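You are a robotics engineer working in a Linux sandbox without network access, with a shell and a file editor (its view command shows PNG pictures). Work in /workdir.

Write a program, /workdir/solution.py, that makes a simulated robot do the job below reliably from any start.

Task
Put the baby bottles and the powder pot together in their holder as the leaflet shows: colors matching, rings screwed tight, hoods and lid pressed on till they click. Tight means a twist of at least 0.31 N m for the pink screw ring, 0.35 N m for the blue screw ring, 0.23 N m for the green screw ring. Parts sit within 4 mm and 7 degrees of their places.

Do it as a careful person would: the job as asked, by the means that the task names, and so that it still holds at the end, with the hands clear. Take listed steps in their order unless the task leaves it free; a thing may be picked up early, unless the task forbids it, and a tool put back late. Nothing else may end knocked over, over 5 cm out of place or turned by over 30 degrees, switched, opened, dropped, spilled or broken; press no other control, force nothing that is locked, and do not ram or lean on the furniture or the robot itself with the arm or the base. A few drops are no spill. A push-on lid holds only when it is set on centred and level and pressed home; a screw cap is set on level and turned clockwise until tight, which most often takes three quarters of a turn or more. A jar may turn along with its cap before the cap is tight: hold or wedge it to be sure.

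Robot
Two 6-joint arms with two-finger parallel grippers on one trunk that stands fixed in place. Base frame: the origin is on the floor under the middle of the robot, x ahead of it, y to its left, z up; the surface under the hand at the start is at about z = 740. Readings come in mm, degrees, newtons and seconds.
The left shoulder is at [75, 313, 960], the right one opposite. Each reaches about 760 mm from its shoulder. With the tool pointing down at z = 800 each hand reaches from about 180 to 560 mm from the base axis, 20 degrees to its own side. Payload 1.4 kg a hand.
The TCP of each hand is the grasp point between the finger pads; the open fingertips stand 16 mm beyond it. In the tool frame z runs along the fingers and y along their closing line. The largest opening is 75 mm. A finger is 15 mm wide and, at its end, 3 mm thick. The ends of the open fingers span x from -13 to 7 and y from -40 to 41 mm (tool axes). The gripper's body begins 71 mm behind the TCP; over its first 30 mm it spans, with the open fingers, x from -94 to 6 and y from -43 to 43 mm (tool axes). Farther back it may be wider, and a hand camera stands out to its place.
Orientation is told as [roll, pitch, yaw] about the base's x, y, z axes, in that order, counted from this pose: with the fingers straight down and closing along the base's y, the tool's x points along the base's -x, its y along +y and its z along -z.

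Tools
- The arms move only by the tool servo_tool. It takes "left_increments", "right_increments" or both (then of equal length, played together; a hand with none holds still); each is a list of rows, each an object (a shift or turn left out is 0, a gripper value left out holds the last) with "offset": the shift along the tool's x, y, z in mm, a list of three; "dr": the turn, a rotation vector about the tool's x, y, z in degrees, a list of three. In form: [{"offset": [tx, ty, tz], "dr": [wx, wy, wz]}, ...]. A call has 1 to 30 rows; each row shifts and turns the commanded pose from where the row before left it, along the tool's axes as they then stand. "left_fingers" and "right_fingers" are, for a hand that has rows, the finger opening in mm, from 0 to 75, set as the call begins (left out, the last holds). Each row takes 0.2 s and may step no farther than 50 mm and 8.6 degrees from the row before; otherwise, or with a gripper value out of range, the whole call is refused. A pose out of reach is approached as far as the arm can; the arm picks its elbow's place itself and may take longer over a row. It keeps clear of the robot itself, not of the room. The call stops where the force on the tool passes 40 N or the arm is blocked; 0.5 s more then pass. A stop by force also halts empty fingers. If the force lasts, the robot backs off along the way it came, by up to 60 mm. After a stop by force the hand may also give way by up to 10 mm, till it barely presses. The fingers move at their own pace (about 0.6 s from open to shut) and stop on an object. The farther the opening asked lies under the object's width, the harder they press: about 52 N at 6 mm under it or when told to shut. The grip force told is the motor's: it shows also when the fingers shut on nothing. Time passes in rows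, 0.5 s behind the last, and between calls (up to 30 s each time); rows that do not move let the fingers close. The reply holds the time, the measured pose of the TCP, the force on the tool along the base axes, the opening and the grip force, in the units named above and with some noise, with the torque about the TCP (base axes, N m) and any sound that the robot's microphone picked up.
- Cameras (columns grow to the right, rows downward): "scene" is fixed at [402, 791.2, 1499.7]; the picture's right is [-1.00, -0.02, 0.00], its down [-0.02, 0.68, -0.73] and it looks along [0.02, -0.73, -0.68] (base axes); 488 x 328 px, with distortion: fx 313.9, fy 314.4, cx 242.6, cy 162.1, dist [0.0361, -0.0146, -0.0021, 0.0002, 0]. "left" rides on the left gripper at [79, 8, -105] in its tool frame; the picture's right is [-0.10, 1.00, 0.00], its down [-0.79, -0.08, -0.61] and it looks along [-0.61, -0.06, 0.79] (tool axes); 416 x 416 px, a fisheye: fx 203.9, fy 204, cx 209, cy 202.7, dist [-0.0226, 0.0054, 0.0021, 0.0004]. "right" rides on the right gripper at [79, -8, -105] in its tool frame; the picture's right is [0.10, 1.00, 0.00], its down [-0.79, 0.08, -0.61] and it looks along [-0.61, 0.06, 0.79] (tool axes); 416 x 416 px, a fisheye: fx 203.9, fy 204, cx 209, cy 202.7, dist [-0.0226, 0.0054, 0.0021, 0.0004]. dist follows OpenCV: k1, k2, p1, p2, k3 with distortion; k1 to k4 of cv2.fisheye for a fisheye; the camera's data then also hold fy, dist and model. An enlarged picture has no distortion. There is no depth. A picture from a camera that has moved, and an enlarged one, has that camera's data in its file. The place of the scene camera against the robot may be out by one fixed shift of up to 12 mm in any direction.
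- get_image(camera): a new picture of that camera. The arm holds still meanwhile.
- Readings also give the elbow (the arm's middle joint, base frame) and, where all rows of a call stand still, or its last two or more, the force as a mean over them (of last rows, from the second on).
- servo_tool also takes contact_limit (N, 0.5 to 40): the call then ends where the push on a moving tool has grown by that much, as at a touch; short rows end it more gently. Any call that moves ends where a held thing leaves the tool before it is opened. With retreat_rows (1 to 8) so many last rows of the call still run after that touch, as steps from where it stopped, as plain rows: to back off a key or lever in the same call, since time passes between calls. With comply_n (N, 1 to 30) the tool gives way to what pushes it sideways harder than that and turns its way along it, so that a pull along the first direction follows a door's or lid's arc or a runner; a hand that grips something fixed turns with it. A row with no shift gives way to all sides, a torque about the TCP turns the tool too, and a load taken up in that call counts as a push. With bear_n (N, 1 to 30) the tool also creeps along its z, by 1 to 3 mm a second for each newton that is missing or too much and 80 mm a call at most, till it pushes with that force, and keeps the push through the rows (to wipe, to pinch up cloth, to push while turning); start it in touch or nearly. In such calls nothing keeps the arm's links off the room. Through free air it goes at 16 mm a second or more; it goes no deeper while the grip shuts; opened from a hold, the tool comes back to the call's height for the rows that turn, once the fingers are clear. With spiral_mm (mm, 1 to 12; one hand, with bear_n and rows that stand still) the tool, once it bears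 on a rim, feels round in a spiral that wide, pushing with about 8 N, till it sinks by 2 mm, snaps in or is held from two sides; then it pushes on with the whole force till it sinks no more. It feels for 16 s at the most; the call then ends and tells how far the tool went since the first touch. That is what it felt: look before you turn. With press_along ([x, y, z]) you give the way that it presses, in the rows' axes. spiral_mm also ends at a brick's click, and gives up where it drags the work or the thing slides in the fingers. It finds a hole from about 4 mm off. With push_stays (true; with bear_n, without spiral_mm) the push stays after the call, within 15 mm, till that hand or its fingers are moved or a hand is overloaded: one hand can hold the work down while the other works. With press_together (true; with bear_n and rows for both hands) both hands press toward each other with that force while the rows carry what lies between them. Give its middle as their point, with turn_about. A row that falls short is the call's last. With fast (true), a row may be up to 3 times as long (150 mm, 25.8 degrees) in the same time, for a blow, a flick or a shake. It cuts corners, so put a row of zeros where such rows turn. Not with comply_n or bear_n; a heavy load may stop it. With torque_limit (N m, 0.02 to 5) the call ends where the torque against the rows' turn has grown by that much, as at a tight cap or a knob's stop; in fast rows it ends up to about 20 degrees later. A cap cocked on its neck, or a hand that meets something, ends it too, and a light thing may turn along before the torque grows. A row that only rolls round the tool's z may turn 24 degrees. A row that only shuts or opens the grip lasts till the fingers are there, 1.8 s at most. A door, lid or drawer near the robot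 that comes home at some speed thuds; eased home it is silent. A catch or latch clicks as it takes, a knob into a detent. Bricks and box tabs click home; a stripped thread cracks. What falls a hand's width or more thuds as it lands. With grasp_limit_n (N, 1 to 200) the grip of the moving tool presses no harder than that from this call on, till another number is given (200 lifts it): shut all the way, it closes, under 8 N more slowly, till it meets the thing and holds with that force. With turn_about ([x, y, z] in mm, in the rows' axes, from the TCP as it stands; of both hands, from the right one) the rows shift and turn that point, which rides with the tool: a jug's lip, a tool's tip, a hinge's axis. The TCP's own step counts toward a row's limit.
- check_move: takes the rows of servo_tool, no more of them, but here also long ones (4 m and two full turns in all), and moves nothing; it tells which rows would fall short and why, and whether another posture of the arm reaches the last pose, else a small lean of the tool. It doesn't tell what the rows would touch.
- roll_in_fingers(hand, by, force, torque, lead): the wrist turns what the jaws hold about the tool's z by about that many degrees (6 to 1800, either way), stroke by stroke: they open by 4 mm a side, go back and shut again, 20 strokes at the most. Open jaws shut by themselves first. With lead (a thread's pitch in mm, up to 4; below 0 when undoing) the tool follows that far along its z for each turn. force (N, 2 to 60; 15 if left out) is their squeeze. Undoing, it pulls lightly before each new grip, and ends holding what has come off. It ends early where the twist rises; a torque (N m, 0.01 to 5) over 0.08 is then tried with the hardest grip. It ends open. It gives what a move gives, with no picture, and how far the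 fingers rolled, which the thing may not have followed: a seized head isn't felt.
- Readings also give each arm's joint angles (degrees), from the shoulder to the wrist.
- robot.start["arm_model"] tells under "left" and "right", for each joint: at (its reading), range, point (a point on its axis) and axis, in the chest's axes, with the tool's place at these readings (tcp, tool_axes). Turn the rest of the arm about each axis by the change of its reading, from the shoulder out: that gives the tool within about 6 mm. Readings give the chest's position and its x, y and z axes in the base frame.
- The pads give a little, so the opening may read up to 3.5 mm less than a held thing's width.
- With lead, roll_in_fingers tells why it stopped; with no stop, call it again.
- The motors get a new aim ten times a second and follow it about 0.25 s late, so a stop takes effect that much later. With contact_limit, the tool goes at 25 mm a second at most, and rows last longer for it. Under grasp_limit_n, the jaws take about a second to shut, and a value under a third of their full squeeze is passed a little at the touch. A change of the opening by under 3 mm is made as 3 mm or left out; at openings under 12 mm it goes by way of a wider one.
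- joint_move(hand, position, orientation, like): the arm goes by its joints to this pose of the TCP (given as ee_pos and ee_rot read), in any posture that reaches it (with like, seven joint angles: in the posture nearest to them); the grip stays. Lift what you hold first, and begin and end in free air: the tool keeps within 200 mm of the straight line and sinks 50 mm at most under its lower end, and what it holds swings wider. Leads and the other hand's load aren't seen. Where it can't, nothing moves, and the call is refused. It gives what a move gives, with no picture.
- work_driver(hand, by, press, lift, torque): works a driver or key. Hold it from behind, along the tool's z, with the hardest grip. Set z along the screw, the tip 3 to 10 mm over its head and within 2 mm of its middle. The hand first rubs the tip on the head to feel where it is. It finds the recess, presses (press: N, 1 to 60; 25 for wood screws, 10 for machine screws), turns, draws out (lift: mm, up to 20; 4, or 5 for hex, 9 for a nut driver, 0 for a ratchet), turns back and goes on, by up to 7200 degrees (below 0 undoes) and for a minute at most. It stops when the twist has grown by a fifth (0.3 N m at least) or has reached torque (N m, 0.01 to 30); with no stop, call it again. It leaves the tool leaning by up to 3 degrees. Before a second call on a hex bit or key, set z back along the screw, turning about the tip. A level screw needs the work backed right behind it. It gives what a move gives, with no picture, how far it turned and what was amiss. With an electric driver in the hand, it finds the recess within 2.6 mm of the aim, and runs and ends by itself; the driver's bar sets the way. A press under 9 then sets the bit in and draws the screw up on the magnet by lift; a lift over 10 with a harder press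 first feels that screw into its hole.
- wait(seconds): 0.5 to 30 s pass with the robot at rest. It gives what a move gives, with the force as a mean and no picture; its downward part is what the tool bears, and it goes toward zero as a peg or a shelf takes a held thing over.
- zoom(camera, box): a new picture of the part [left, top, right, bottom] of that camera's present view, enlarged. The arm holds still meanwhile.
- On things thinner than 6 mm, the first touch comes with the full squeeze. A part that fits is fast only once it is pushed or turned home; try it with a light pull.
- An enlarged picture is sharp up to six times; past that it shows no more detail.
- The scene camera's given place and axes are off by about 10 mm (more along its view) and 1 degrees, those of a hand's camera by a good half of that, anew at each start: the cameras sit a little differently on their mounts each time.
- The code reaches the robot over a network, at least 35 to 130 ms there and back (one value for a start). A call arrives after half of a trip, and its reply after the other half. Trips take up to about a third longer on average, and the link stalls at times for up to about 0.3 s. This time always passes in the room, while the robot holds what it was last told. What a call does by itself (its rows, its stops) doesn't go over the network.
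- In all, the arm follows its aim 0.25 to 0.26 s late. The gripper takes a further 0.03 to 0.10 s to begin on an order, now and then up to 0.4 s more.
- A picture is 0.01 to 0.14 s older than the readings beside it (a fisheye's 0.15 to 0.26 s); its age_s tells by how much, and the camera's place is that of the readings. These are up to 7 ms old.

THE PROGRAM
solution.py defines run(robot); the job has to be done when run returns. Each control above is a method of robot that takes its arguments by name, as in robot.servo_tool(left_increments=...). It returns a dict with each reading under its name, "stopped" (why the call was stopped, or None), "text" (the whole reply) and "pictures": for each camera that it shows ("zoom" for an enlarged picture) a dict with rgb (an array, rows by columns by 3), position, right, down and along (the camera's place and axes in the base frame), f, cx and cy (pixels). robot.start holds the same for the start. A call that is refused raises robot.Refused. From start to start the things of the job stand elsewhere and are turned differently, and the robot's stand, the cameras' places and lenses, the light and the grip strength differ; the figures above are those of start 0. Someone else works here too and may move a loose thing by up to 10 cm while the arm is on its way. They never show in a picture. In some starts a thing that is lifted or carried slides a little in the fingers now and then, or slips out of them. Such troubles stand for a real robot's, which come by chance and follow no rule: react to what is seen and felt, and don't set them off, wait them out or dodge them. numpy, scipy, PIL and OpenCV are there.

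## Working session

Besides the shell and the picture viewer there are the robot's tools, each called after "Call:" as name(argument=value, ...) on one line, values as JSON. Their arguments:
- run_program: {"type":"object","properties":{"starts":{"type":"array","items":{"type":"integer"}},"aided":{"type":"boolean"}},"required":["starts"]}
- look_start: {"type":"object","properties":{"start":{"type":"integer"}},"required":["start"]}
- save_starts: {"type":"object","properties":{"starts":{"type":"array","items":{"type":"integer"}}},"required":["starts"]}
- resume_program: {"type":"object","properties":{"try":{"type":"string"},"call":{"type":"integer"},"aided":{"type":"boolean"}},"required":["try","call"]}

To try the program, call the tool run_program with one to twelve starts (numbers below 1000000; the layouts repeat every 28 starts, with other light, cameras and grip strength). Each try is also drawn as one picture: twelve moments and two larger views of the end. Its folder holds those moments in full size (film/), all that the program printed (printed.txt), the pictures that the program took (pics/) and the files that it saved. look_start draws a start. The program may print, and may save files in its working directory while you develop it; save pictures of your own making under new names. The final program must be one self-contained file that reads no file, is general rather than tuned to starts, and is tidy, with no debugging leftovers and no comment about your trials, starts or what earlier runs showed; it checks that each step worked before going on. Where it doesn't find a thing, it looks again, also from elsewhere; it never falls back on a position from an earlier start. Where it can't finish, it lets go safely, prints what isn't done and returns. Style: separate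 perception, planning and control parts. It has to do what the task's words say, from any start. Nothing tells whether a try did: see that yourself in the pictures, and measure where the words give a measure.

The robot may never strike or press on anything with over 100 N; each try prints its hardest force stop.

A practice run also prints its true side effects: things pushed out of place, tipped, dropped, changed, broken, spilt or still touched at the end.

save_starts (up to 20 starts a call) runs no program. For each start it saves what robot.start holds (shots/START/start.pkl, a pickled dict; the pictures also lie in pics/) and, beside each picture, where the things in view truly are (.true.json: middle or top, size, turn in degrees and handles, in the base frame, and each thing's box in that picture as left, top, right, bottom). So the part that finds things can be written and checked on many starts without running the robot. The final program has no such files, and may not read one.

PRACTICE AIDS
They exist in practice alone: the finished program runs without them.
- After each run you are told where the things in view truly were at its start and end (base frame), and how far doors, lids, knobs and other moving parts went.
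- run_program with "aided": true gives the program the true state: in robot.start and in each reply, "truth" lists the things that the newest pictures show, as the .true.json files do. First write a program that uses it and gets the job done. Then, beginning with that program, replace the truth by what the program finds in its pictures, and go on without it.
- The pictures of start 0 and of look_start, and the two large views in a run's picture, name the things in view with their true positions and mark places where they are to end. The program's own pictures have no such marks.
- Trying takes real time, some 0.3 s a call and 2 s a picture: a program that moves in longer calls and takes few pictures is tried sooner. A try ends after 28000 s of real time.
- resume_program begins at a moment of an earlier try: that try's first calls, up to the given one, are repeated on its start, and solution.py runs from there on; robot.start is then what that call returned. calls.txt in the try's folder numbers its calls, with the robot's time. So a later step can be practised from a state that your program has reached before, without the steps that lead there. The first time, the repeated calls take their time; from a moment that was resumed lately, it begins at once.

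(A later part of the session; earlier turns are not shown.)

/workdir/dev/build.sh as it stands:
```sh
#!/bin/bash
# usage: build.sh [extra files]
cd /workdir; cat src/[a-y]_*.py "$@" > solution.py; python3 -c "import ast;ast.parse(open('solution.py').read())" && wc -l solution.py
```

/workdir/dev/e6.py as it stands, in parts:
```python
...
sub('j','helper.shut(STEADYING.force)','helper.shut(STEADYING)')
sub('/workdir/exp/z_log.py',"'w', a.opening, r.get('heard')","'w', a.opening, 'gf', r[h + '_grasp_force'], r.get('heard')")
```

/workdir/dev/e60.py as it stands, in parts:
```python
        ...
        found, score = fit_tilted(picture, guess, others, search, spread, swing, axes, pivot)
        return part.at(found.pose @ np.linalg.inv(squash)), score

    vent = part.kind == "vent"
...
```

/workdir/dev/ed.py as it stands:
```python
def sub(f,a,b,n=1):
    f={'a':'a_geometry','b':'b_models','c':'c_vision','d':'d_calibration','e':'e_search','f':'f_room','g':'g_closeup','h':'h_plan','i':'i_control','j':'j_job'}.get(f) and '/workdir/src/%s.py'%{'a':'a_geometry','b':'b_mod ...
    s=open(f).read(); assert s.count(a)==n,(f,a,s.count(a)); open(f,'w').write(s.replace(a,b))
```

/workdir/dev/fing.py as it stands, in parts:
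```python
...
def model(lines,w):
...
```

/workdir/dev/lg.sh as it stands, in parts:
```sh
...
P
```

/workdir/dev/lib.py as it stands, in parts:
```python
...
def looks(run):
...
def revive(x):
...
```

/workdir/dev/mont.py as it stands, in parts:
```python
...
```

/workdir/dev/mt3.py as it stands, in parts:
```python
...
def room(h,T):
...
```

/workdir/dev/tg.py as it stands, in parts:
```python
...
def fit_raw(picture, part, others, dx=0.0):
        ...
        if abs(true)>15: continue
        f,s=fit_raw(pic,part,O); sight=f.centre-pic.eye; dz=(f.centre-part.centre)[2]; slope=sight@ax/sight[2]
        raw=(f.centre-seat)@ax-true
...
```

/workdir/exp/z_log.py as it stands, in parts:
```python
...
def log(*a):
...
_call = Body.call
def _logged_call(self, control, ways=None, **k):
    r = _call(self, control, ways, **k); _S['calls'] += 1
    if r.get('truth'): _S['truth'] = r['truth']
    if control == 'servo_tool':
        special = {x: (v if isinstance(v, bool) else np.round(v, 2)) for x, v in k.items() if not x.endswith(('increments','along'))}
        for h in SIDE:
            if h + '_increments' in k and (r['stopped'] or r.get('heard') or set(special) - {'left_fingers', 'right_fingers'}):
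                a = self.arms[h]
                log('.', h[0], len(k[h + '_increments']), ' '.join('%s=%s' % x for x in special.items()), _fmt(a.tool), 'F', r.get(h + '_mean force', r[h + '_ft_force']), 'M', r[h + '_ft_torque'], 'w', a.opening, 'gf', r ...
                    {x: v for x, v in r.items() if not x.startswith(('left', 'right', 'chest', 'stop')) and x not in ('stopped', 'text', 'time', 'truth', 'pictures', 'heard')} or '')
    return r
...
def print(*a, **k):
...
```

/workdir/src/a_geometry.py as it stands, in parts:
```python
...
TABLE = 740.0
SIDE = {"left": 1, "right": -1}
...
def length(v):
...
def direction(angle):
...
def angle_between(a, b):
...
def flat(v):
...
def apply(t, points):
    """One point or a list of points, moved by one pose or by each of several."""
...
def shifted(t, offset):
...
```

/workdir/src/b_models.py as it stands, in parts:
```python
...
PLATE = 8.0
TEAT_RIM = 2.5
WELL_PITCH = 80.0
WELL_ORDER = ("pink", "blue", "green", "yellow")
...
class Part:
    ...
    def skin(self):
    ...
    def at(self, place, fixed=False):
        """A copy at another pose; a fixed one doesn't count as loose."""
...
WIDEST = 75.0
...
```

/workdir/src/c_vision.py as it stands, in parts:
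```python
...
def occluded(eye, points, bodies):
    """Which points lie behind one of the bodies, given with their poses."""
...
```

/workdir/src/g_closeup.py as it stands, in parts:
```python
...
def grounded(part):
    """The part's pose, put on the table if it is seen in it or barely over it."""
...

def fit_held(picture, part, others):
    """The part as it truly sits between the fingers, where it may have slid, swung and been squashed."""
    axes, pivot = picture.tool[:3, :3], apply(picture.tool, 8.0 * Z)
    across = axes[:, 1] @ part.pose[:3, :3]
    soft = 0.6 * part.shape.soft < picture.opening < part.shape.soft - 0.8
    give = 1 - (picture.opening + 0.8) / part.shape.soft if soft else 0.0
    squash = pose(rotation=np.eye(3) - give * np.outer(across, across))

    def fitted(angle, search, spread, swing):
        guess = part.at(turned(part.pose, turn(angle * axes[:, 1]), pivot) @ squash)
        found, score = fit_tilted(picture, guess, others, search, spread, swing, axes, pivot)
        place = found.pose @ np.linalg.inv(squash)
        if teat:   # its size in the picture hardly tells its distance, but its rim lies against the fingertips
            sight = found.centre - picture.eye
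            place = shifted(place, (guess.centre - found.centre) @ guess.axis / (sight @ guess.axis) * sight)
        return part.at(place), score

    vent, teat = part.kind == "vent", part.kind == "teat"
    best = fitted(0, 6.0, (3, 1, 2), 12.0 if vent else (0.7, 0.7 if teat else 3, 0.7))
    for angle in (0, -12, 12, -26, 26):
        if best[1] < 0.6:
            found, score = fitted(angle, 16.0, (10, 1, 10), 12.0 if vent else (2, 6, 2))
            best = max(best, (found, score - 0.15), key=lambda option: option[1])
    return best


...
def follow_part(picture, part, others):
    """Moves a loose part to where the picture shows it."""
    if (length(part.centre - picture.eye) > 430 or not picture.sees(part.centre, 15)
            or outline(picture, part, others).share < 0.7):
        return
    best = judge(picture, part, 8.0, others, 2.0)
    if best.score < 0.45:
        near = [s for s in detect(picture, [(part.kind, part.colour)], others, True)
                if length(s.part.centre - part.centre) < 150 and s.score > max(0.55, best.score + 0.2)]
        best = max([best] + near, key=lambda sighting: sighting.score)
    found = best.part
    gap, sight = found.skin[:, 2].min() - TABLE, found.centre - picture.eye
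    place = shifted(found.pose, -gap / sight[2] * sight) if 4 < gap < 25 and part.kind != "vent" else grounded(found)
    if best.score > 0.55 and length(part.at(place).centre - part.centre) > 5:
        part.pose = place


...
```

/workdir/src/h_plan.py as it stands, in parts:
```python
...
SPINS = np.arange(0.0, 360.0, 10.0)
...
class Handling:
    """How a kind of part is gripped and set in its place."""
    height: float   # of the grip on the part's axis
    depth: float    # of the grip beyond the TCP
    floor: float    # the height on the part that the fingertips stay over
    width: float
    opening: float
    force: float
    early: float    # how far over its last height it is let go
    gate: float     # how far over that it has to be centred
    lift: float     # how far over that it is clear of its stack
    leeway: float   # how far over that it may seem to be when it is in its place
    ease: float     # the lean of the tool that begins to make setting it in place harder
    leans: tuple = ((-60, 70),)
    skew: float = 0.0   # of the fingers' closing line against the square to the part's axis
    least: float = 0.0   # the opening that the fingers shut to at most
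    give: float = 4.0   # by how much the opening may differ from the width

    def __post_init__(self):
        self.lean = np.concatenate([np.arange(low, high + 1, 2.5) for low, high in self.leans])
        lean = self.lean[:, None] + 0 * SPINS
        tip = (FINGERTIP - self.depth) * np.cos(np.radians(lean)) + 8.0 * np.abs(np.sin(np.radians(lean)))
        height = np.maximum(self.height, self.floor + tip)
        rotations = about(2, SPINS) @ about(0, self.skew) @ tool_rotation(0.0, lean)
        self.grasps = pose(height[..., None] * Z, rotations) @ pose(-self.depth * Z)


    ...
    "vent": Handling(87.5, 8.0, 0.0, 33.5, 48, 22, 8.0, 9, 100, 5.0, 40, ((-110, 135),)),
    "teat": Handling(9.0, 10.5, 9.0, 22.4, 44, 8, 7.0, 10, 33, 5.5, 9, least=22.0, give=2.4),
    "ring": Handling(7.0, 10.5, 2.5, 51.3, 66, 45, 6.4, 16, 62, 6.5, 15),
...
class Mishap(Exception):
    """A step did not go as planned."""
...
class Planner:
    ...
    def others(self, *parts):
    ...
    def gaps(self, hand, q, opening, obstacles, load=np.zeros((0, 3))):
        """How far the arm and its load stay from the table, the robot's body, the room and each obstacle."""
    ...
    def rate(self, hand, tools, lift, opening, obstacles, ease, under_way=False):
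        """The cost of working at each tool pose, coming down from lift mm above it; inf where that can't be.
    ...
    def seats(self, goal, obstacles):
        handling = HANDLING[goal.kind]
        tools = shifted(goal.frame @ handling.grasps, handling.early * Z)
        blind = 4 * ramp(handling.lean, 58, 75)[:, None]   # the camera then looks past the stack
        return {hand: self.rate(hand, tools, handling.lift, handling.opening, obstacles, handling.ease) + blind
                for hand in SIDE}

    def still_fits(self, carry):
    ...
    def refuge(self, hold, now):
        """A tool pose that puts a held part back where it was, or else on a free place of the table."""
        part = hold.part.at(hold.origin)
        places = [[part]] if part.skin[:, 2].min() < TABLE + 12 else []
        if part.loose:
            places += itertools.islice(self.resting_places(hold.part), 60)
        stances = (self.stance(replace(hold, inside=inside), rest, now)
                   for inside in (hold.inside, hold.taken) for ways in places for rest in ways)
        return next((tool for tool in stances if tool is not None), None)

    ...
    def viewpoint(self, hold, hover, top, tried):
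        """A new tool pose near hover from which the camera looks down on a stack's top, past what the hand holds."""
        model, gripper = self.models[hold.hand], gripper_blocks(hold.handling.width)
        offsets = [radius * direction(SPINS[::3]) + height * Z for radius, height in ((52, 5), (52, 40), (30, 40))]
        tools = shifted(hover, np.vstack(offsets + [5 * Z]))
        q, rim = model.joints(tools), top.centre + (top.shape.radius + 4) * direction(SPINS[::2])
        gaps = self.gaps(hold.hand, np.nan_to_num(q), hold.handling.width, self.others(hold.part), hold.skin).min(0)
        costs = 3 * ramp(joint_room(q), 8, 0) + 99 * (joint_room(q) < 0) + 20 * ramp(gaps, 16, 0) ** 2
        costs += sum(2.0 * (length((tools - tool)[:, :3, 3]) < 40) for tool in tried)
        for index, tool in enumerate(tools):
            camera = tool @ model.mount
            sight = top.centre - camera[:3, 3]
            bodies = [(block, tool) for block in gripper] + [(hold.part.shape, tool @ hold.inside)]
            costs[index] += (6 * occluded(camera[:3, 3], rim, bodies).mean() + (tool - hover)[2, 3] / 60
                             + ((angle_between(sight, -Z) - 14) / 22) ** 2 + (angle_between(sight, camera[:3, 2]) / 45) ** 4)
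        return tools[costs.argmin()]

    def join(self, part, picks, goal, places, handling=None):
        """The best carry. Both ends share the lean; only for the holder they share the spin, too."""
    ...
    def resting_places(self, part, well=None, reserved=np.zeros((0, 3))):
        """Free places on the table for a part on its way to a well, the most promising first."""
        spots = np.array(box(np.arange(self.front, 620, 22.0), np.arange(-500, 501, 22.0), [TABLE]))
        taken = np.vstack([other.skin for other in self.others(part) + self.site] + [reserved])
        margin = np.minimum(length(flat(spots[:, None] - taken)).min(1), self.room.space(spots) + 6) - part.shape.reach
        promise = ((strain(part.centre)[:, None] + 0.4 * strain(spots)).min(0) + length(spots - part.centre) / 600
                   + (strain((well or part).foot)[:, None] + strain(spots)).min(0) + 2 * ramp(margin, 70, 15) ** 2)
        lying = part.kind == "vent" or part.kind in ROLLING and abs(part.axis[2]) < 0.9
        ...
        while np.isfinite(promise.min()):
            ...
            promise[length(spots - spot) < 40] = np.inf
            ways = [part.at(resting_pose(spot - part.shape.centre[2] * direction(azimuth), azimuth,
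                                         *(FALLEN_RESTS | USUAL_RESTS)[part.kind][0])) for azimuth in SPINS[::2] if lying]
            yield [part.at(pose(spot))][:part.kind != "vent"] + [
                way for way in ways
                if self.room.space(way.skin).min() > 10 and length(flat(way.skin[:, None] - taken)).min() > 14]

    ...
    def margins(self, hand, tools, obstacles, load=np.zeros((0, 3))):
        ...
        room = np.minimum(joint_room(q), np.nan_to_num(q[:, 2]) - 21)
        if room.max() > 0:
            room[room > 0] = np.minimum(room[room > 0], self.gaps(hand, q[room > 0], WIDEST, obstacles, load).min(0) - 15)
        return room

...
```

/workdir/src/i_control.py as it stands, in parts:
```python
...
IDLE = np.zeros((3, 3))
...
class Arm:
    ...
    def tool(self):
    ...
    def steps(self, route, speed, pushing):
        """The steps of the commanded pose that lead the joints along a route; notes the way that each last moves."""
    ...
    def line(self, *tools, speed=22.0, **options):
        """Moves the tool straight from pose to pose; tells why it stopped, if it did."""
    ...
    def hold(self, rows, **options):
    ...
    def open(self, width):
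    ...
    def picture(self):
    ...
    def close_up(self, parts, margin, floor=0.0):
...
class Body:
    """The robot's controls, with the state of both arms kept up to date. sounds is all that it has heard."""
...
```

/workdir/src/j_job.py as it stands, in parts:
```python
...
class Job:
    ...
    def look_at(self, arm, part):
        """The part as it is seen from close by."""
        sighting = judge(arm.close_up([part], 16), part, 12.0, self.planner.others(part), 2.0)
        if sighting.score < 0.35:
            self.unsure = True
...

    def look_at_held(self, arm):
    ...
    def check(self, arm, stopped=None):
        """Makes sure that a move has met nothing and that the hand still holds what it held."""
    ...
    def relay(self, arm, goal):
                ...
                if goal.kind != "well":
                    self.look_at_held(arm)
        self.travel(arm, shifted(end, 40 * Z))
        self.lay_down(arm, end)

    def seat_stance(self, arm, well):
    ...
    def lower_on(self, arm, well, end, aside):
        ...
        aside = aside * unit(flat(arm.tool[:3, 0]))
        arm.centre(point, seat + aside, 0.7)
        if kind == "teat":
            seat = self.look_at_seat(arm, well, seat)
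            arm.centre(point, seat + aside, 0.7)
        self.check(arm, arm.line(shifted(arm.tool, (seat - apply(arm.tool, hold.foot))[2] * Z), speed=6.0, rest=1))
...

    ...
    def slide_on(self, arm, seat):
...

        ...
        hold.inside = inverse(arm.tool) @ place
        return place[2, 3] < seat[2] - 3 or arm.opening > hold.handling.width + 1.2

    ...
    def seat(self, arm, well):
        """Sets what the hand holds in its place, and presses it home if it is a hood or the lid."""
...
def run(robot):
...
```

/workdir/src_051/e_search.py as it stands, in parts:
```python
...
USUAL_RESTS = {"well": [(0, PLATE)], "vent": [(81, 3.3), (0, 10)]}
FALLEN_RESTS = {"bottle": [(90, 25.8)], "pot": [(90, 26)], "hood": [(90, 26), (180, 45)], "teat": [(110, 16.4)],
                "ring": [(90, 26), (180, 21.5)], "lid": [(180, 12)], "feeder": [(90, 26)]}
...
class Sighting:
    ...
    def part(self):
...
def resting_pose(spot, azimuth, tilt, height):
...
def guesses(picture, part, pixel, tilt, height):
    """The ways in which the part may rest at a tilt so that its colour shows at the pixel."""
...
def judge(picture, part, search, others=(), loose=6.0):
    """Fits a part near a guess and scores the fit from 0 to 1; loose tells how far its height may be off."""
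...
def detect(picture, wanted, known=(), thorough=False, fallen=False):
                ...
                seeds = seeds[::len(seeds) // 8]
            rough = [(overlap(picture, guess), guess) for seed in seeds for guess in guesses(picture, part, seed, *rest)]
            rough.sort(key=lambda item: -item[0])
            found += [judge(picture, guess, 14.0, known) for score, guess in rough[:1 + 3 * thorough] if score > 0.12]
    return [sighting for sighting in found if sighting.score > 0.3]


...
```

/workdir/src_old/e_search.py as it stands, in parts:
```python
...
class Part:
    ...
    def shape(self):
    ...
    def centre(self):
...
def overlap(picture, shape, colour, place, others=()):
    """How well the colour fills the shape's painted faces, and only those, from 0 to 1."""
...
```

```bash
cd /workdir/dev; python3 - <<'E'
s=open('tg.py').read()
a=s.index('        f,s=fit_raw'); 
s=s[:a]+'''        out=[]; cur=part.at(shifted(part.pose,-1.5*Z))
        for i in range(4):
            f,s=fit_raw(pic,cur,O); cur=part.at(shifted(part.pose,f.centre-part.centre)); out.append('%.2f %.1f %.1f'%(s,(f.centre-part.centre)[2],(f.centre-seat)@ax-true))
        for dx in(-6,6):
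            f,s=fit_raw(pic,part,O,dx); out.append('%.2f %.1f %.1f'%(s,(f.centre-part.centre)[2],(f.centre-seat)@ax-true))
        print(run[-11:],x['n'],' '.join(out),flush=True)
'''
open('tg2.py','w').write(s)
E
(OMP_NUM_THREADS=1 python3 tg2.py '058*' > /tmp/t1.txt &  OMP_NUM_THREADS=1 python3 tg2.py '060*' > /tmp/t2.txt; wait); python3 - <<'E'
import numpy as np
R=[l.split() for f in('/tmp/t1.txt','/tmp/t2.txt') for l in open(f)]
A=np.array([r[2:] for r in R],float); ok=np.abs(A[:,2])<5
np.set_printoptions(precision=2,suppress=True,linewidth=200)
print(A[ok].mean(0)); print(A[ok].std(0)); print(np.abs(A[ok]).max(0))
for r,a in zip(R,A):
    if abs(a[11])>2.0 or a[0]<.7 or max(a[12],a[15])>a[0]+.03: print(' '.join(r))
E
```

```text
[ 0.8  -1.82 -0.31  0.8  -1.85 -0.33  0.8  -1.85 -0.33  0.8  -1.86 -0.33  0.8  -1.82 -0.32  0.8  -1.64 -0.21]
[0.07 0.92 0.83 0.07 0.98 0.84 0.07 0.98 0.84 0.07 0.98 0.84 0.07 0.91 0.83 0.07 0.9  0.82]
[0.91 5.1  2.5  0.92 5.5  2.8  0.92 5.4  2.7  0.92 5.4  2.7  0.91 5.1  2.5  0.91 4.8  2.3 ]
058_start44 207 0.68 -3.0 0.9 0.68 -3.2 0.7 0.68 -3.2 0.7 0.67 -3.2 0.7 0.68 -3.0 0.8 0.68 -2.7 1.0
058_start44 246 0.67 -3.0 -0.5 0.66 -3.0 -0.5 0.67 -3.2 -0.6 0.67 -3.1 -0.5 0.67 -3.0 -0.5 0.66 -2.6 -0.3
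058_start68 180 0.86 -5.1 -2.5 0.86 -5.5 -2.8 0.85 -5.4 -2.7 0.85 -5.4 -2.7 0.86 -5.1 -2.5 0.84 -4.8 -2.3
060_start85 100 0.79 -0.6 2.1 0.78 -0.6 2.2 0.78 -0.6 2.2 0.79 -0.6 2.2 0.79 -0.6 2.2 0.79 -0.5 2.2
060_start86 143 0.58 0.7 5.9 0.53 0.9 6.6 0.57 0.7 6.3 0.58 1.5 6.7 0.59 0.7 6.0 0.56 1.1 6.8
060_start95 143 0.60 -1.4 -0.6 0.60 -1.4 -0.6 0.59 -1.4 -0.6 0.60 -1.4 -0.6 0.59 -1.4 -0.6 0.60 -1.2 -0.5
```

```bash
cd /workdir; export W=190; dev/lg.sh 060_start82 "MISHAP the left" 5 0 1 2>/dev/null; echo; dev/lg.sh 060_start95 "MISHAP the fingers" 6 0 1 2>/dev/null; echo;  dev/lg.sh 060_start99 "MISHAP the hand" 4 0 2 2>/dev/null; echo; dev/lg.sh 060_start85 "MISHAP it does not go" 150 0 1 2>/dev/null | grep -E "take |lower|GATE|centre|push|spiral|inside|is_down" | head -44
```

```text
258.9 #145 ~ ft pic43 cream pot@[353.6 161.1 832.2]/0 d[-0.2 -0.1 0.2] score 0.70 [milk powder pot [357, 156, 810] yaw 176 tilt 1 z[780, 841]]
258.9 #145 ~ fit_parts pic43 ['well'] Fit q0.82 s0.68 d[0.1 0.2 0.2]
258.9 #145 GATE pic43 pot prior [349.59, 162.49, 748.62] d [0.1 0.2 0.2]
265.4 #149 centre [-3.8 1.6 -33.4] -> [-1.6 1.2 -33.2] 4
267.8 #150 SHORT {'left': ([0.1, -2.5, -1.9, -3. , 0.5, -0.2])} {'left': ([29.2, 10.1, 137.9, -5.7, 100.3, 22.1])}
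267.8 #150 MISHAP the left arm was stopped

582 #350 ~ judge pic110 Sight 0.82 amber teat@[414.8 -170.6 749.8]/0 d[1.3 -1. 1.8] [rubber teat [414, -171, 758] yaw 66 tilt 0 z[740, 776]]
586.6 #352 centre [-0.4 0.3 -0.9] -> [-0.4 0.3 -0.9] 0
586.6 #352 DESC [0.4 -0.3 0.9] q3 107 droop [-0. -0.2 0.1 0. 0.1 0.1] calls 2 grace 0
590.9 #355 REST asked 11 went 7.9 datum -0.4 F [-0.5, 0, -0.3] foot z 741.4
592.7 #356 . r 6 g=8 right_fingers=22 T[414.6 -171.2 759.9] yaw -70 lean -8 F [-0.66, -0.12, 1.31] w 21.8 gf 1.7 stopped in row 5 (right hand): the held thing left the tool; the comma
595.1 #357 . r 6 g=8 right_fingers=22 T[414.6 -171.3 759.9] yaw -70 lean -8 F [-0.12, -0.09, 0.16] w 19.8 gf 39
598.6 #360 MISHAP the fingers did not get hold of it

613 #370 === step, cpu 116
613 #370 take R Carry(right amber teat@[628.6 -625.3 748.]/0 lean 42 -> rest [493. -412. 748.] lean 42 cost 2)
623.2 #374 ~ judge pic118 Sight 0.81 amber teat@[629.8 -624.8 749.2]/0 d[1.1 0.5 1.2] [rubber teat [628, -626, 758] yaw 162 tilt 0 z[740, 776]]
633.3 #380 DESC [4.9 -0.3 6.8] q3 42 droop [0.1 -0.2 -0.2 -0.2 0.1 0.] calls 6 grace 0
633.3 #380 MISHAP the hand does not get to it
--
670 #404 === step, cpu 126
670 #404 take R Carry(right amber teat@[536.9 -416. 748.]/0 lean 5 -> seat [358. -121. 873.] lean 5 cost 0.5)
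672.7 #408 ~ judge pic125 Sight 0.92 amber teat@[536.7 -414.1 748.7]/0 d[-0.2 2. 0.7] [rubber teat [536, -416, 758] yaw 154 tilt 0 z[740, 776]]
682 #414 DESC [-2.5 -0.8 -7.9] q3 47 droop [0.1 0.3 -0. -0.2 0.1 -0.] calls 6 grace 0
682 #414 MISHAP the hand does not get to it

1200.8 #673 . push l 0 T[365.7 30.5 866.9] yaw -109 lean 6 F [0.2, 0.2, 0.9] w 51.5
1211.9 #677 . push l 18 T[363.4 30.1 866.8] yaw 70 lean 5 F [2, -1.1, 16.6] w 51.5
1219.6 #679 . push l 0 T[365.3 29.5 866.4] yaw -109 lean 6 F [0.6, -0.5, 0.3] w 51.5
1222.2 #681 take L Carry(left blue feeder@[364.3 28.9 856.]/0 lean 2 -> seat [364. 29. 856.] lean 2 cost 0)
1234.6 #689 centre [1.9 -0.4 1.4] -> [-0.4 0.6 0.3] 2
1238.5 #691 take -> True
1238.5 #692 look_at_held -> None inside [4.2 -1.3 114.7] axis [-5. 1. -100.]
1244 #694 look_at_held -> None inside [4.3 -1.3 114.5] axis [-5. 1. -100.]
1252.8 #699 centre [0.3 1. 0.7] -> [0.3 1. 0.7] 0
1256.8 #702 . push l 18 T[332.3 -32.1 925.4] yaw 15 lean 2 F [-4.7, 10.2, 11.1] w 51.1
1256.8 #702 . push r 18 T[343.1 -82.1 868.4] yaw -75 lean -45 F [2.4, -9.9, -10.9] w 51.1
1258.8 #703 TW rel 7.5 torque 0.57 helper -0.60 push 18.9 moved [-2. -0. -1.] 51.1 None
1260.8 #704 TW rel 13.4 torque 0.69 helper -0.66 push 17.9 moved [-2. 0. -0.] 51.1 None
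1262.8 #705 TW rel 20.5 torque 0.41 helper -0.37 push 16.9 moved [-1. 1. -0.] 51.1 None
1264.8 #707 . push l 0 T[332.3 -29.6 925.4] yaw 1 lean 15 F [1, -1.2, -2.2] w 51.1
1264.8 #707 . push r 0 T[343.1 -79.7 871.7] yaw -75 lean -46 F [-0.7, 0.6, 1.7] w 51.1
1276.1 #713 look_at_held -> None inside [3.8 -0.9 114.6] axis [-4. 1. -100.]
1276.1 #714 lower_on L blue well@[364.8 30.9 768.]/0 T[364.5 30.8 863.2] yaw -30 lean 2 0.00
1278.3 #716 GATE pic184 feeder prior [365.36, 30.34, 748.46] d [0.9 -0.3 -0.6]
1280.6 #718 GATE pic185 feeder prior [366.29, 30.06, 748.46] d [0. -0.5 -0.7]
1280.6 #718 centre [0.1 -0.2 -30.3] -> [0.1 -0.2 -30.3] 0
1284.9 #720 . push l 5 T[365.2 29.3 865.5] yaw -29 lean 2 F [0.5, -0.4, 7.8] w 51.1
1284.9 #720 is_down True
1284.9 #720 lowered [-0.5 -1. 2.9]
1284.9 #720 is_down True
1284.9 #720 lowered [-0.5 -1. 2.9]
1284.9 #720 lower_on -> ([366.3 29.5 747.8], True)
1286.8 #721 . push l 0 T[365.1 29.6 865.3] yaw -29 lean 2 F [-1, 0.5, 4.4] w 51.1
1289.6 #724 take R Carry(right yellow lid@[325.1 162.6 746.]/0 lean 15 -> seat [488. -72. 806.] lean 15 cost 4.2)
1314 #734 take -> True
1319.2 #737 look_at_held -> None inside [2.2 0.2 18.] axis [-26. -0. -97.]
1319.2 #738 lower_on R yellow well@[486.4 -75.4 768.]/0 T[483.9 -75.8 821.5] yaw 0 lean 15 0.00
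1321.7 #740 GATE pic192 lid prior [486.45, -75.53, 803.53] d [-0.7 -0.2 -0.8]
1324.1 #742 GATE pic193 lid prior [485.79, -75.75, 803.53] d [2.6 0.8 -2.8]
1327.7 #744 centre [2.4 2.6 -17.4] -> [-2.9 -2.2 -14.9] 2
1331.4 #746 . push r 5 T[490.6 -73.8 831.1] yaw 0 lean 17 F [-0.7, 0.7, 12.1] w 50.8
1331.4 #746 is_down False
1331.4 #746 lowered [4.7 1.9 13.]
1348.2 #747 . r 4 bear_n=8 spiral_mm=4 T[491.1 -73.2 831.3] yaw 0 lean 18 F [-0.44, -0.3, 9.27] w 50.8 gf 57.1 {'the right tool went since the first touch': [0.1, 1.1, -0.6]}
1348.2 #747 is_down False
1348.2 #747 lowered [5.4 2.2 13.1]
1348.2 #747 lower_on -> ([488.4 -75. 800.7], False)
1351.7 #752 look_at_held -> None inside [2.7 0.2 17.7] axis [-31. 0. -95.]
1351.7 #753 lower_on R yellow well@[487.4 -74.7 768.]/0 T[484.2 -74.7 821.1] yaw -4 lean 18 0.00
```

```bash
cd /workdir/dev; PYTHONPATH=. python3 - <<'E'
from ed import sub
sub('g', '''        place = found.pose @ np.linalg.inv(squash)
        if teat:   # its size in the picture hardly tells its distance, but its rim lies against the fingertips
            sight = found.centre - picture.eye
            place = shifted(place, (guess.centre - found.centre) @ guess.axis / (sight @ guess.axis) * sight)
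        return part.at(place), score
''', '''        return part.at(found.pose @ np.linalg.inv(squash)), score
''')
sub('g', '''def fit_held(picture''', '''def fit_loose(picture, part, others):
    """The sighting of a part on the table, which may be nearer or farther than was thought."""
    best = first = judge(picture, part, 12.0, others, 2.0)
    for share in (0.0, -0.06, -0.12, 0.06):
        if best.score < 0.8:
            guess = first.part.at(shifted(first.part.pose, share * (part.centre - picture.eye)))
            sighting = judge(picture, guess, 12.0, others, 8.0)
            best = sighting if sighting.score > max(best.score, first.score + 0.08) else best
    return best


def fit_held(picture''')
sub('g', '''    place = shifted(found.pose, -gap / sight[2] * sight) if 4 < gap < 25 and part.kind != "vent" else grounded(found)
''', '''    vague = length(sight) > 230 and part.kind != "vent"   # its size in the picture hardly tells its distance
    place = shifted(found.pose, -gap / sight[2] * sight) if vague and 4 < gap < 25 else grounded(found)
''')
sub('j', 'sighting = judge(arm.close_up([part], 16), part, 12.0, self.planner.others(part), 2.0)', 'sighting = fit_loose(arm.close_up([part], 16), part, self.planner.others(part))')
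sub('b', 'TEAT_RIM = 2.5\n', "TEAT_RIM = 4.2   # how far over a teat's foot the fingertips come to rest on its rim\n")
sub('j', 'return place[2, 3] < seat[2] - 3 or', 'return place[2, 3] < seat[2] - 2.5 or')
sub('j', '''            arm.centre(point, seat + aside, 0.7)
        self.check(arm, arm.line(''', '''            arm.centre(point, seat + aside, 0.7)
            if length(flat(seat + aside - apply(arm.tool, hold.foot))) > 2.6:   # it would be tipped off the knob
                return seat, False
        self.check(arm, arm.line(''')
sub('j', '''            self.look_at_held(arm)
            foot = self.look_at_stack''', '''            self.look_at_held(arm)
            if hold.part.kind == "teat" and abs(hold.foot[0]) > 7.5:
                raise Mishap("it sits at the edge of the fingers")
            foot = self.look_at_stack''')
sub('h', '''    give: float = 4.0   # by how much the opening may differ from the width
''', '''    give: float = 4.0   # by how much the opening may differ from the width
    care: float = 1.0   # how much an awkward posture counts when it is set in its place
''')
sub('h', 'least=22.0, give=2.4),', 'least=22.0, give=2.4, care=2.5),')
sub('h', '''        return {hand: self.rate(hand, tools, handling.lift, handling.opening, obstacles, handling.ease) + blind
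                for hand in SIDE}
''', '''        costs = {hand: self.rate(hand, tools, handling.lift, handling.opening, obstacles, handling.ease) for hand in SIDE}
        return {hand: handling.care * costs[hand] + blind for hand in SIDE}
''')
sub('h', '''        places = [[part]] if part.skin[:, 2].min() < TABLE + 12 else []
        if part.loose:
            places += itertools.islice(self.resting_places(hold.part), 60)
''', '''        back = [[part]] if part.skin[:, 2].min() < TABLE + 12 else []
        free = list(itertools.islice(self.resting_places(hold.part), 60 * part.loose))
        places = free + back if part.kind == "teat" else back + free   # a teat is best taken anew from an easy place
''')
# long lines
sub('e', '''            rough = [(overlap(picture, guess), guess) for seed in seeds for guess in guesses(picture, part, seed, *rest)]
''', '''            rough = [(overlap(picture, guess), guess)
                     for seed in seeds for guess in guesses(picture, part, seed, *rest)]
''')
sub('h', '''            costs[index] += (6 * occluded(camera[:3, 3], rim, bodies).mean() + (tool - hover)[2, 3] / 60
                             + ((angle_between(sight, -Z) - 14) / 22) ** 2 + (angle_between(sight, camera[:3, 2]) / 45) ** 4)
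''', '''            costs[index] += 6 * occluded(camera[:3, 3], rim, bodies).mean() + (tool - hover)[2, 3] / 60
            costs[index] += ((angle_between(sight, -Z) - 14) / 22) ** 2 + (angle_between(sight, camera[:3, 2]) / 45) ** 4
''')
sub('h', '''            ways = [part.at(resting_pose(spot - part.shape.centre[2] * direction(azimuth), azimuth,
                                         *(FALLEN_RESTS | USUAL_RESTS)[part.kind][0])) for azimuth in SPINS[::2] if lying]
''', '''            ways = [part.at(resting_pose(spot - part.shape.centre[2] * direction(azimuth), azimuth,
                                         *(FALLEN_RESTS | USUAL_RESTS)[part.kind][0]))
                    for azimuth in SPINS[::2] if lying]
''')
sub('h', '''        if room.max() > 0:
            room[room > 0] = np.minimum(room[room > 0], self.gaps(hand, q[room > 0], WIDEST, obstacles, load).min(0) - 15)
''', '''        fit = room > 0
        if fit.any():
            room[fit] = np.minimum(room[fit], self.gaps(hand, q[fit], WIDEST, obstacles, load).min(0) - 15)
''')
E
sed -n 92,112p ../src/e_search.py; awk 'length > 120 {print FILENAME": "FNR": "length}' ../src/*.py; grep -n "FALLEN_RESTS =\|USUAL_RESTS =" -A3 ../src/*.py | cut -c1-170; python3 rel2.py '060*' 2>&1 | tail -30
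```

```text
    spots = np.array([np.median([s.part.centre for s in track], 0) for track in tracks])
    kinds = [track[0].kind for track in tracks]
    levels = np.array([TABLE + SHAPES[kind].centre[2] + PLATE * (kind == "well") for kind in kinds])
    loose = np.array([100.0 if kind == "vent" else 0.5 for kind in kinds])
    size = len(ArmModel.USUAL)
    known = {}

    def cameras(model, terms):
        if (model.hand, terms.tobytes()) not in known:
            model.errors = model.USUAL + model.SPREAD * terms
            known[model.hand, terms.tobytes()] = model.tool(q, slack) @ model.mount * (hands == model.hand)[:, None, None]
        return known[model.hand, terms.tobytes()]

    def misfit(x):
        terms, centres = x[:len(models) * size], spots + x[len(models) * size:].reshape(-1, 3)
        camera = sum(cameras(model, own) for model, own in zip(models, terms.reshape(-1, size)))
        expected = apply(inverse(camera), centres[owner][:, None])[:, 0]
        across = (unit(expected) - unit(seen)) * distance / (0.5 + 0.0015 * distance) / np.sqrt(doubt)
        deep = (length(expected)[:, None] / distance - 1) / (0.025 * doubt ** 2)
        return np.concatenate([across.ravel(), deep.ravel(), (centres[:, 2] - levels) / loose, terms])

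../src/e_search.py: 102: 122
../src/h_plan.py: 237: 122
../src/h_plan.py: 294: 121
../src/e_search.py:8:USUAL_RESTS = {"well": [(0, PLATE)], "vent": [(81, 3.3), (0, 10)]}
../src/e_search.py:9:FALLEN_RESTS = {"bottle": [(90, 25.8)], "pot": [(90, 26)], "hood": [(90, 26), (180, 45)], "teat": [(110, 16.4)],
../src/e_search.py-10-                "ring": [(90, 26), (180, 21.5)], "lid": [(180, 12)], "feeder": [(90, 26)]}
../src/e_search.py-11-
../src/e_search.py-12-
060_start82 pink first 321.0 0(z62)@p173 231(z56)@p176 250(z56)@p181
060_start82 blue first 346.0 0(z62)@p194 232(z56)@p197 247(z56)@p202
060_start82 green first 75.0 0(z62)@p215 234(z56)@p218 252(z56)@p223
060_start84 pink first 315.0 0(z62)@p143 230(z56)@p146 248(z56)@p151
060_start84 blue first 158.0 0(z62)@p185 232(z56)@p188 247(z56)@p193
060_start84 green first 160.0 0(z62)@p164 234(z56)@p167 245(z56)@p172
060_start85 pink first 340.0 0(z62)@p131 232(z56)@p134 243(z56)@p139 241(z56)@p232
060_start85 blue first 51.0 0(z62)@p173 231(z56)@p176 244(z56)@p181
060_start85 green first 225.0 0(z62)@p152 234(z56)@p155 252(z56)@p160
060_start86 pink first 110.0 0(z62)@p196 233(z56)@p199 250(z56)@p204
060_start86 green first 29.0 0(z62)@p171 232(z56)@p174 245(z56)@p179
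060_start90 pink first 156.0 0(z62)@p170 233(z56)@p173 251(z57)@p178
060_start90 blue first 334.0 0(z62)@p149 231(z56)@p152 242(z56)@p157
060_start90 green first 327.0 0(z62)@p128 233(z56)@p131 249(z56)@p136
060_start92 pink first 198.0 0(z62)@p138 231(z56)@p141 245(z57)@p146
060_start92 blue first 344.0 0(z62)@p159 232(z56)@p162 245(z56)@p167
060_start92 green first 258.0 0(z62)@p180 234(z56)@p183 248(z56)@p188
060_start95 pink first 216.0 0(z62)@p152 230(z56)@p155 244(z56)@p160
060_start95 green first 19.0 0(z62)@p173 234(z56)@p176 247(z56)@p184
060_start99 pink first 77.0 0(z62)@p184 232(z56)@p187 245(z56)@p192
060_start99 blue first 116.0 0(z62)@p163 232(z56)@p166 246(z56)@p171
060_start99 green first 315.0 0(z62)@p142 232(z56)@p145 246(z56)@p150
```

```bash
cd /workdir; python3 - <<'E'
import re,glob
for f in sorted(glob.glob('runs/060*/log.txt')):
    t=open(f).read()
    for m in re.finditer(r'tighten (\w+) feeder(.*?)twist -> (\w+)',t,re.S):
        tw=re.findall(r'TW rel (\S+) torque (\S+) helper (\S+)',m[2])
        print(f[5:16],m[1].ljust(5),' | '.join('%s %.2f'%(a,(float(b)-float(c))/2) for a,b,c in tw),m[3])
E
ls exp; ls runs | sed 's/_start.*//' | uniq -c | awk '{printf "%s:%s ",$2,$1}'
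```

```text
060_start82 pink  7.9 0.49 | 13.4 0.61 | 17.9 0.94 | 20.3 0.71 True
060_start82 blue  8.0 0.57 | 14.2 0.67 | 19.9 0.71 True
060_start82 green 5.6 0.57 | 9.9 0.61 | 13.6 0.79 | 16.7 0.84 | 18.6 0.84 | 19.6 0.76 True
060_start84 pink  6.8 0.55 | 12.0 0.74 | 16.3 0.92 | 19.3 0.85 True
060_start84 green 6.5 0.53 | 11.5 0.56 | 17.3 0.55 | 19.6 0.57 True
060_start84 blue  7.3 0.55 | 12.8 0.70 | 18.6 0.72 | 21.8 0.69 True
060_start85 pink  8.4 0.30 | 14.5 0.51 | 19.5 0.62 True
060_start85 green 6.1 0.48 | 10.6 0.60 | 14.8 0.73 | 18.1 0.78 | 19.7 0.83 True
060_start85 blue  7.5 0.58 | 13.4 0.68 | 20.5 0.39 True
060_start86 green 6.2 0.39 | 11.8 0.42 | 17.1 0.55 | 19.7 0.62 True
060_start86 pink  7.4 0.52 | 13.0 0.65 | 17.3 0.83 | 19.5 0.87 True
060_start90 green 6.0 0.46 | 10.9 0.57 | 15.1 0.69 | 18.3 0.90 | 19.7 0.72 True
060_start90 blue  7.8 0.43 | 15.1 0.53 | 20.4 0.71 True
060_start90 pink  6.6 0.57 | 11.3 0.80 | 15.3 0.88 | 18.5 0.97 | 20.2 0.87 True
060_start92 pink  7.3 0.34 | 13.2 0.49 | 18.6 0.66 | 20.8 0.66 True
060_start92 blue  6.6 0.47 | 13.9 0.39 | 20.5 0.51 | 23.5 0.64 True
060_start92 green 6.1 0.34 | 11.2 0.53 | 15.4 0.83 | 19.3 0.89 True
060_start95 pink  7.5 0.20 | 14.4 0.45 | 20.7 0.57 True
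060_start95 green 5.9 0.40 | 11.4 0.56 | 16.5 0.55 | 19.7 0.62 True
060_start99 green 6.8 0.40 | 12.3 0.65 | 16.6 0.68 | 19.6 0.69 True
060_start99 blue  7.1 0.46 | 14.2 0.52 | 21.1 0.50 | 24.4 0.62 True
060_start99 pink  7.8 0.34 | 13.7 0.44 | 18.8 0.70 | 21.3 0.69 True
common.py
e1.py
e2.py
e3.py
e4.py
e5.py
e6.py
fr.py
p1.py
p2.py
p3.py
p4.py
z_log.py
z_reach.py
z_teat.py
z_teat2.py
zcheck.py
zk.py
zq.py
zring.py
zstrip.py
zt.py
zz.py
002:1 004:1 005:1 006:1 007:1 008:3 009:2 011:8 012:1 013:1 014:1 015:1 016:1 017:1 018:1 019:1 020:1 021:1 022:1 023:10 024:10 025:1 026:1 027:1 028:1 029:1 030:1 031:1 032:3 033:1 034:1 035:4 036:1 037:3 038:1 039:1 040:1 041:1 042:1 043:4 044:4 045:4 046:2 047:1 048:2 049:8 050:2 051:2 052:3 053:1 054:4 055:2 056:4 057:2 058:2 059:1 060:8 
```

```bash
cd /workdir; cat exp/zstrip.py | head -40; grep -l "crack" runs/*/log.txt runs/*/printed.txt 2>/dev/null; grep -l "def run" runs/*/solution.py | while read f; do grep -q "STRIP\|strip" $f && echo $f; done | head
```

```text
TIGHT['green']=0.85
_tw2=Job.twist
Job.twist=lambda self,arm,ring,*a: _tw2(self,arm,ring,*a) or ring.colour=='green'
```

```bash
cd /workdir; grep -l "TIGHT\['green'\]=0.85" runs/*/solution.py; cat exp/zring.py | head -50; grep -h "TW rel" runs/0[345]*/log.txt | awk '{for(i=1;i<=NF;i++) if($i=="rel"){r=$(i+1);t=$(i+3)}; b=int(r/4)*4; n[b]++; s[b]+=t; if(t>m[b])m[b]=t} END{for(b in n) print b,n[b],s[b]/n[b],m[b]}' | sort -n
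```

```text
runs/037_start2/solution.py
runs/037_start20/solution.py
runs/037_start8/solution.py

def _rel(job):
    T=job.body.call('get_image',camera='scene').get('truth'); d={t['name']:t for t in T}
    r,b,H=d.get('green screw ring'),d.get('green baby bottle'),d.get('bottle holder')
    return 'rel %s H %s tilt %s' % ((b['yaw']-r['yaw'])%360 if r and b else None, H and H['yaw'], b and b['tilt'])
def _xtwist(self, arm, ring, axis, lean):
    left=self.arms['left']; out=open('ring.txt','w')
    def rel():
        T=self.body.call('get_image',camera='scene').get('truth'); d={t['name']:t for t in T}
        r,b=d.get('green screw ring'),d.get('green baby bottle')
        if not (r and b):
            T=self.body.call('get_image',camera='left').get('truth'); d={t['name']:t for t in T}; r,b=d.get('green screw ring'),d.get('green baby bottle')
        return '%.0f'%((b['yaw']-r['yaw'])%360) if r and b else '?'
    def say(): a,b=arm.reading('ft_torque')[2],left.reading('ft_torque')[2]; print('%s:%.2f/%.2f'%(rel(),a,-b)+'y%d'%heading(-arm.tool[:3,0])*(_S['calls']%6<2),end=' ',file=out,flush=True); return a
    def line(t): print('\n'+t,end=' ',file=out,flush=True)
    arm.shut(59); self.rise(arm,60)
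    inside=inverse(arm.tool)@pose(shifted(ring.pose,60*Z)[:3,3]); lean0=np.degrees(np.arcsin(-arm.tool[2,0]))
    spot=np.array([385,-60,945.]); T=pose(spot,tool_rotation(-20,lean0))
    arm.line(shifted(arm.tool,(945-arm.tool[2,3])*Z)); arm.move([arm.model.joints(T)]); print('right q',arm.q.round(),arm.tool[:3,3].round())
    G=pose(arm.tool[:3,3]-[0,0,80],tool_rotation(-48,78))@pose(-1*Z); print('room',joint_room(left.model.joints(G)))
    left.move([left.model.joints(G@pose(-75*Z))],left_fingers=75); left.line(G,speed=10); left.shut(200); print('left',left.opening)
    down=arm.tool[2,:3]
    def step(d): arm.swing(-d*down,np.zeros(3)); return say()
    def rest(n):
        arm.hold(3,right_fingers=66); line('open'); say()
        for i in range(n): self.body.call('wait',seconds=10); say()
        arm.shut(59)
    line('held'); say(); line('ccw')
    for i in range(10): step(-4)
    line('cw')
    for i in range(24):
        if step(3)>0.42: break
    rest(2); line('cw')
    for i in range(12):
        if step(2)>0.7: break
    line('hold')
    for i in range(2): self.body.call('wait',seconds=10); say()
    rest(3); line('ccw')
    for i in range(12): step(-3)
    line('limit'); s=self.body.play({'right':30*[pose(rotation=turn(-2.5*down))]},torque_limit=0.35); say(); print(s,file=out); arm.relax(); rest(1); line('cw')
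    for i in range(14):
        if step(3)>1.6: break
    rest(2); print(self.body.sounds,file=out)
    raise SystemExit
_np=Job.next_part
def _next(self):
    well=self.planner.wells[2]
    for kind in ('bottle','vent','teat','ring'):
        if any(p.kind==kind and p.well is well and self.done(p) for p in self.parts): continue
        return next((p for p in self.parts if p.kind==kind and (p.well is well or p.loose and p.suits(well) and self.planner.well_for(p) is well)),None)
4 26 0.503846 0.69
8 14 0.587143 0.79
12 19 0.660526 0.86
16 22 0.799091 1.04
20 15 0.734 0.91
```

```bash
cd /workdir; for f in runs/*/ring.txt; do echo $f; cut -c1-900 $f; done | tail -32
```

```text
runs/041_start20/ring.txt

held 45:0.01/-0.00 
ccw 45:-0.04/-0.00 45:-0.09/-0.02 45:-0.06/-0.01 45:-0.05/-0.02 45:-0.04/-0.06 45:-0.04/-0.03 45:-0.07/-0.06 45:-0.06/-0.05 
cw 45:0.08/0.02 45:0.17/0.13 45:0.33/0.27 45:0.43/0.37 
open 45:0.02/0.03 46:-0.01/0.01 46:0.03/0.02 
cw 46:0.38/0.31 45:0.44/0.34 45:0.47/0.42 45:0.57/0.50 45:0.03/-0.02 45:0.00/-0.05 45:0.01/-0.00 45:0.03/-0.01 46:0.01/-0.00 45:0.01/-0.00 45:0.03/-0.00 46:-0.01/0.02 46:0.01/0.01 46:0.03/0.04 46:-0.02/-0.00 46:0.01/-0.00 46:0.00/-0.05 45:0.00/-0.00 45:0.01/-0.02 46:0.01/0.03 
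hold 46:0.03/0.04 46:0.02/-0.00 
open 178:-0.02/-0.01 180:0.00/-0.02 180:0.03/-0.01 180:0.01/-0.01 
ccw 180:-0.01/-0.00 180:-0.02/0.04 180:0.02/-0.03 180:-0.05/0.03 180:-0.02/0.02 180:-0.03/-0.01 180:-0.02/-0.01 180:-0.02/-0.03 180:-0.03/0.01 180:0.01/0.02 180:-0.02/0.03 180:-0.01/-0.01 180:-0.02/-0.05 180:-0.05/-0.00 180:-0.04/-0.01 180:0.05/-0.01 
limit 180:0.03/-0.01 None

open 180:0.01/-0.02 180:0.00/0.02 
cw 180:0.02/0.02 180:-0.02/-0.03 180:0.02/-0.00 180:0.02/0.01 180:0.01/0.03 180:0.01/0.01 180:0.03/-0.00 180:0.05/0.02 180:0.00/-0.01 180:-0.01/-0.00 180:-0.02/-0.00 180:0.01/-0.01 180:0.01/0.01 180:0.03/-0.00 180:-0.02/-0.01 180:-0.04/0.01 180:0.00/0.02 180:0.04/-0.03 180:0.00/-0.00 180:0.02/-0.00 180:0.00/-0.03 180:-0.01/0.01 
open 180:-0.01/-0.02 180:-0.02/-0.01 180:-0.03/0.02 []
runs/042_start20/ring.txt

held 43:0.08/0.05y-19 
ccw 42:-0.27/-0.18 42:-0.47/-0.40 42:-0.67/-0.64y-14 42:-1.01/-0.95 41:-0.83/-0.81 41:-1.17/-1.13y-5 41:-1.39/-1.35 41:-1.57/-1.52 40:-1.32/-1.34y5 40:-0.71/-0.79 
cw 40:-0.40/-0.46 40:-0.23/-0.25y13 40:0.06/-0.05 40:0.28/0.21 40:0.55/0.48y9 
open 40:0.11/0.09 40:0.04/0.02 40:0.04/-0.01y5 
cw 39:0.20/0.19 40:0.48/0.37y5 40:0.60/0.54 40:0.79/0.70 
hold 40:0.76/0.73y3 39:0.75/0.68 
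open 40:0.04/0.06 39:0.02/0.02y-1 39:0.04/0.03 39:0.03/0.03 
ccw 40:-0.16/-0.05y-1 40:-0.38/-0.35 40:-0.62/-0.55 40:-0.76/-0.69y2 39:-0.92/-0.86 39:-0.97/-0.87 39:-1.08/-1.01y9 39:-0.89/-0.91 38:-1.10/-1.03 39:-1.23/-1.20y17 38:-1.28/-1.27 37:-1.28/-1.22 
limit 38:0.03/0.06y17 stopped in row 9 (right hand): the torque grew by the amount asked; the commanded pose is now the measured one
```

```bash
cd /workdir/dev; PYTHONPATH=. python3 - <<'E'
from ed import sub
sub('e', '''        if (model.hand, terms.tobytes()) not in known:
            model.errors = model.USUAL + model.SPREAD * terms
            known[model.hand, terms.tobytes()] = model.tool(q, slack) @ model.mount * (hands == model.hand)[:, None, None]
        return known[model.hand, terms.tobytes()]
''', '''        key = model.hand, terms.tobytes()
        if key not in known:
            model.errors = model.USUAL + model.SPREAD * terms
            known[key] = model.tool(q, slack) @ model.mount * (hands == model.hand)[:, None, None]
        return known[key]
''')
sub('h', '''        costs = {hand: self.rate(hand, tools, handling.lift, handling.opening, obstacles, handling.ease) for hand in SIDE}
        return {hand: handling.care * costs[hand] + blind for hand in SIDE}
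''', '''        return {hand: handling.care * self.rate(hand, tools, handling.lift, handling.opening, obstacles, handling.ease)
                + blind for hand in SIDE}
''')
sub('h', '''            costs[index] += 6 * occluded(camera[:3, 3], rim, bodies).mean() + (tool - hover)[2, 3] / 60
            costs[index] += ((angle_between(sight, -Z) - 14) / 22) ** 2 + (angle_between(sight, camera[:3, 2]) / 45) ** 4
''', '''            askew = ((angle_between(sight, -Z) - 14) / 22) ** 2 + (angle_between(sight, camera[:3, 2]) / 45) ** 4
            costs[index] += askew + 6 * occluded(camera[:3, 3], rim, bodies).mean() + (tool - hover)[2, 3] / 60
''')
s=open('/workdir/exp/z_log.py').read()
s=s.replace('''def _logged_call(self, control, ways=None, **k):
    r = _call(self, control, ways, **k); _S['calls'] += 1
''','''_JL = open('joints.txt', 'w')
def _logged_call(self, control, ways=None, **k):
    r = _call(self, control, ways, **k); _S['calls'] += 1
    if control in ('servo_tool', 'joint_move'):
        for h, a in self.arms.items():
            if h + '_increments' in k or k.get('hand') == h: _S['moved'] = _S.get('moved', []) + [h]
''')
s+='''
_play = Body.play
def _logged_play(self, steps, ways=None, **o):
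    before = {h: (self.arms[h].q.copy(), self.arms[h].aim if self.arms[h].command is not None else np.full(6, np.nan), self.arms[h].slack.copy()) for h in steps}
    r = _play(self, steps, ways, **o); who = _sys._getframe(1).f_code.co_name
    for h in steps:
        a = self.arms[h]; aim = a.aim if a.command is not None else np.full(6, np.nan)
        _b.print(_S['calls'], h, who, len(steps[h]), int(a.effort is IDLE), *np.round(np.r_[before[h][0], before[h][1], before[h][2], a.q, aim, a.way, a.droop, a.trail], 3), file=_JL, flush=True)
    return r
Body.play = _logged_play
'''
s=s.replace('''    if control in ('servo_tool', 'joint_move'):
        for h, a in self.arms.items():
            if h + '_increments' in k or k.get('hand') == h: _S['moved'] = _S.get('moved', []) + [h]
''','')
open('/workdir/exp/z_log.py','w').write(s)
E
awk 'length > 120 {print FILENAME": "FNR": "length}' ../src/*.py; cat > q2.py <<'E'
from lib import *
L=looks('060_start95')
for n in (187,188,189,190):
    x=[l for l in L if l['n']==n][0]; pic,P=revive(x); part=[p for p in P if p.name=='blue ring'][0]; O=[p for p in P if p is not part]; c=part.centre
    if pic.lens.fisheye: follow_part(pic,part,O); print(n,c,part.centre)
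    else: s=fit_loose(pic,part,O); print(n,c,s.part.centre,s.score)
E
OMP_NUM_THREADS=1 python3 q2.py; cd ..; dev/build.sh exp/z_log.py exp/zz.py
```

```text
187 [ 780.69 -264.22  755.  ] [ 793.29 -269.94  762.33]
188 [ 808.84 -267.24  755.  ] [ 791.58 -269.58  763.05] 0.9276878933059418
189 [ 795.74 -268.6   761.61] [ 795.74 -268.6   761.61]
190 [ 818.43 -269.94  755.  ] [ 793.4  -271.82  764.04] 0.9131650037700706
3033 solution.py
```

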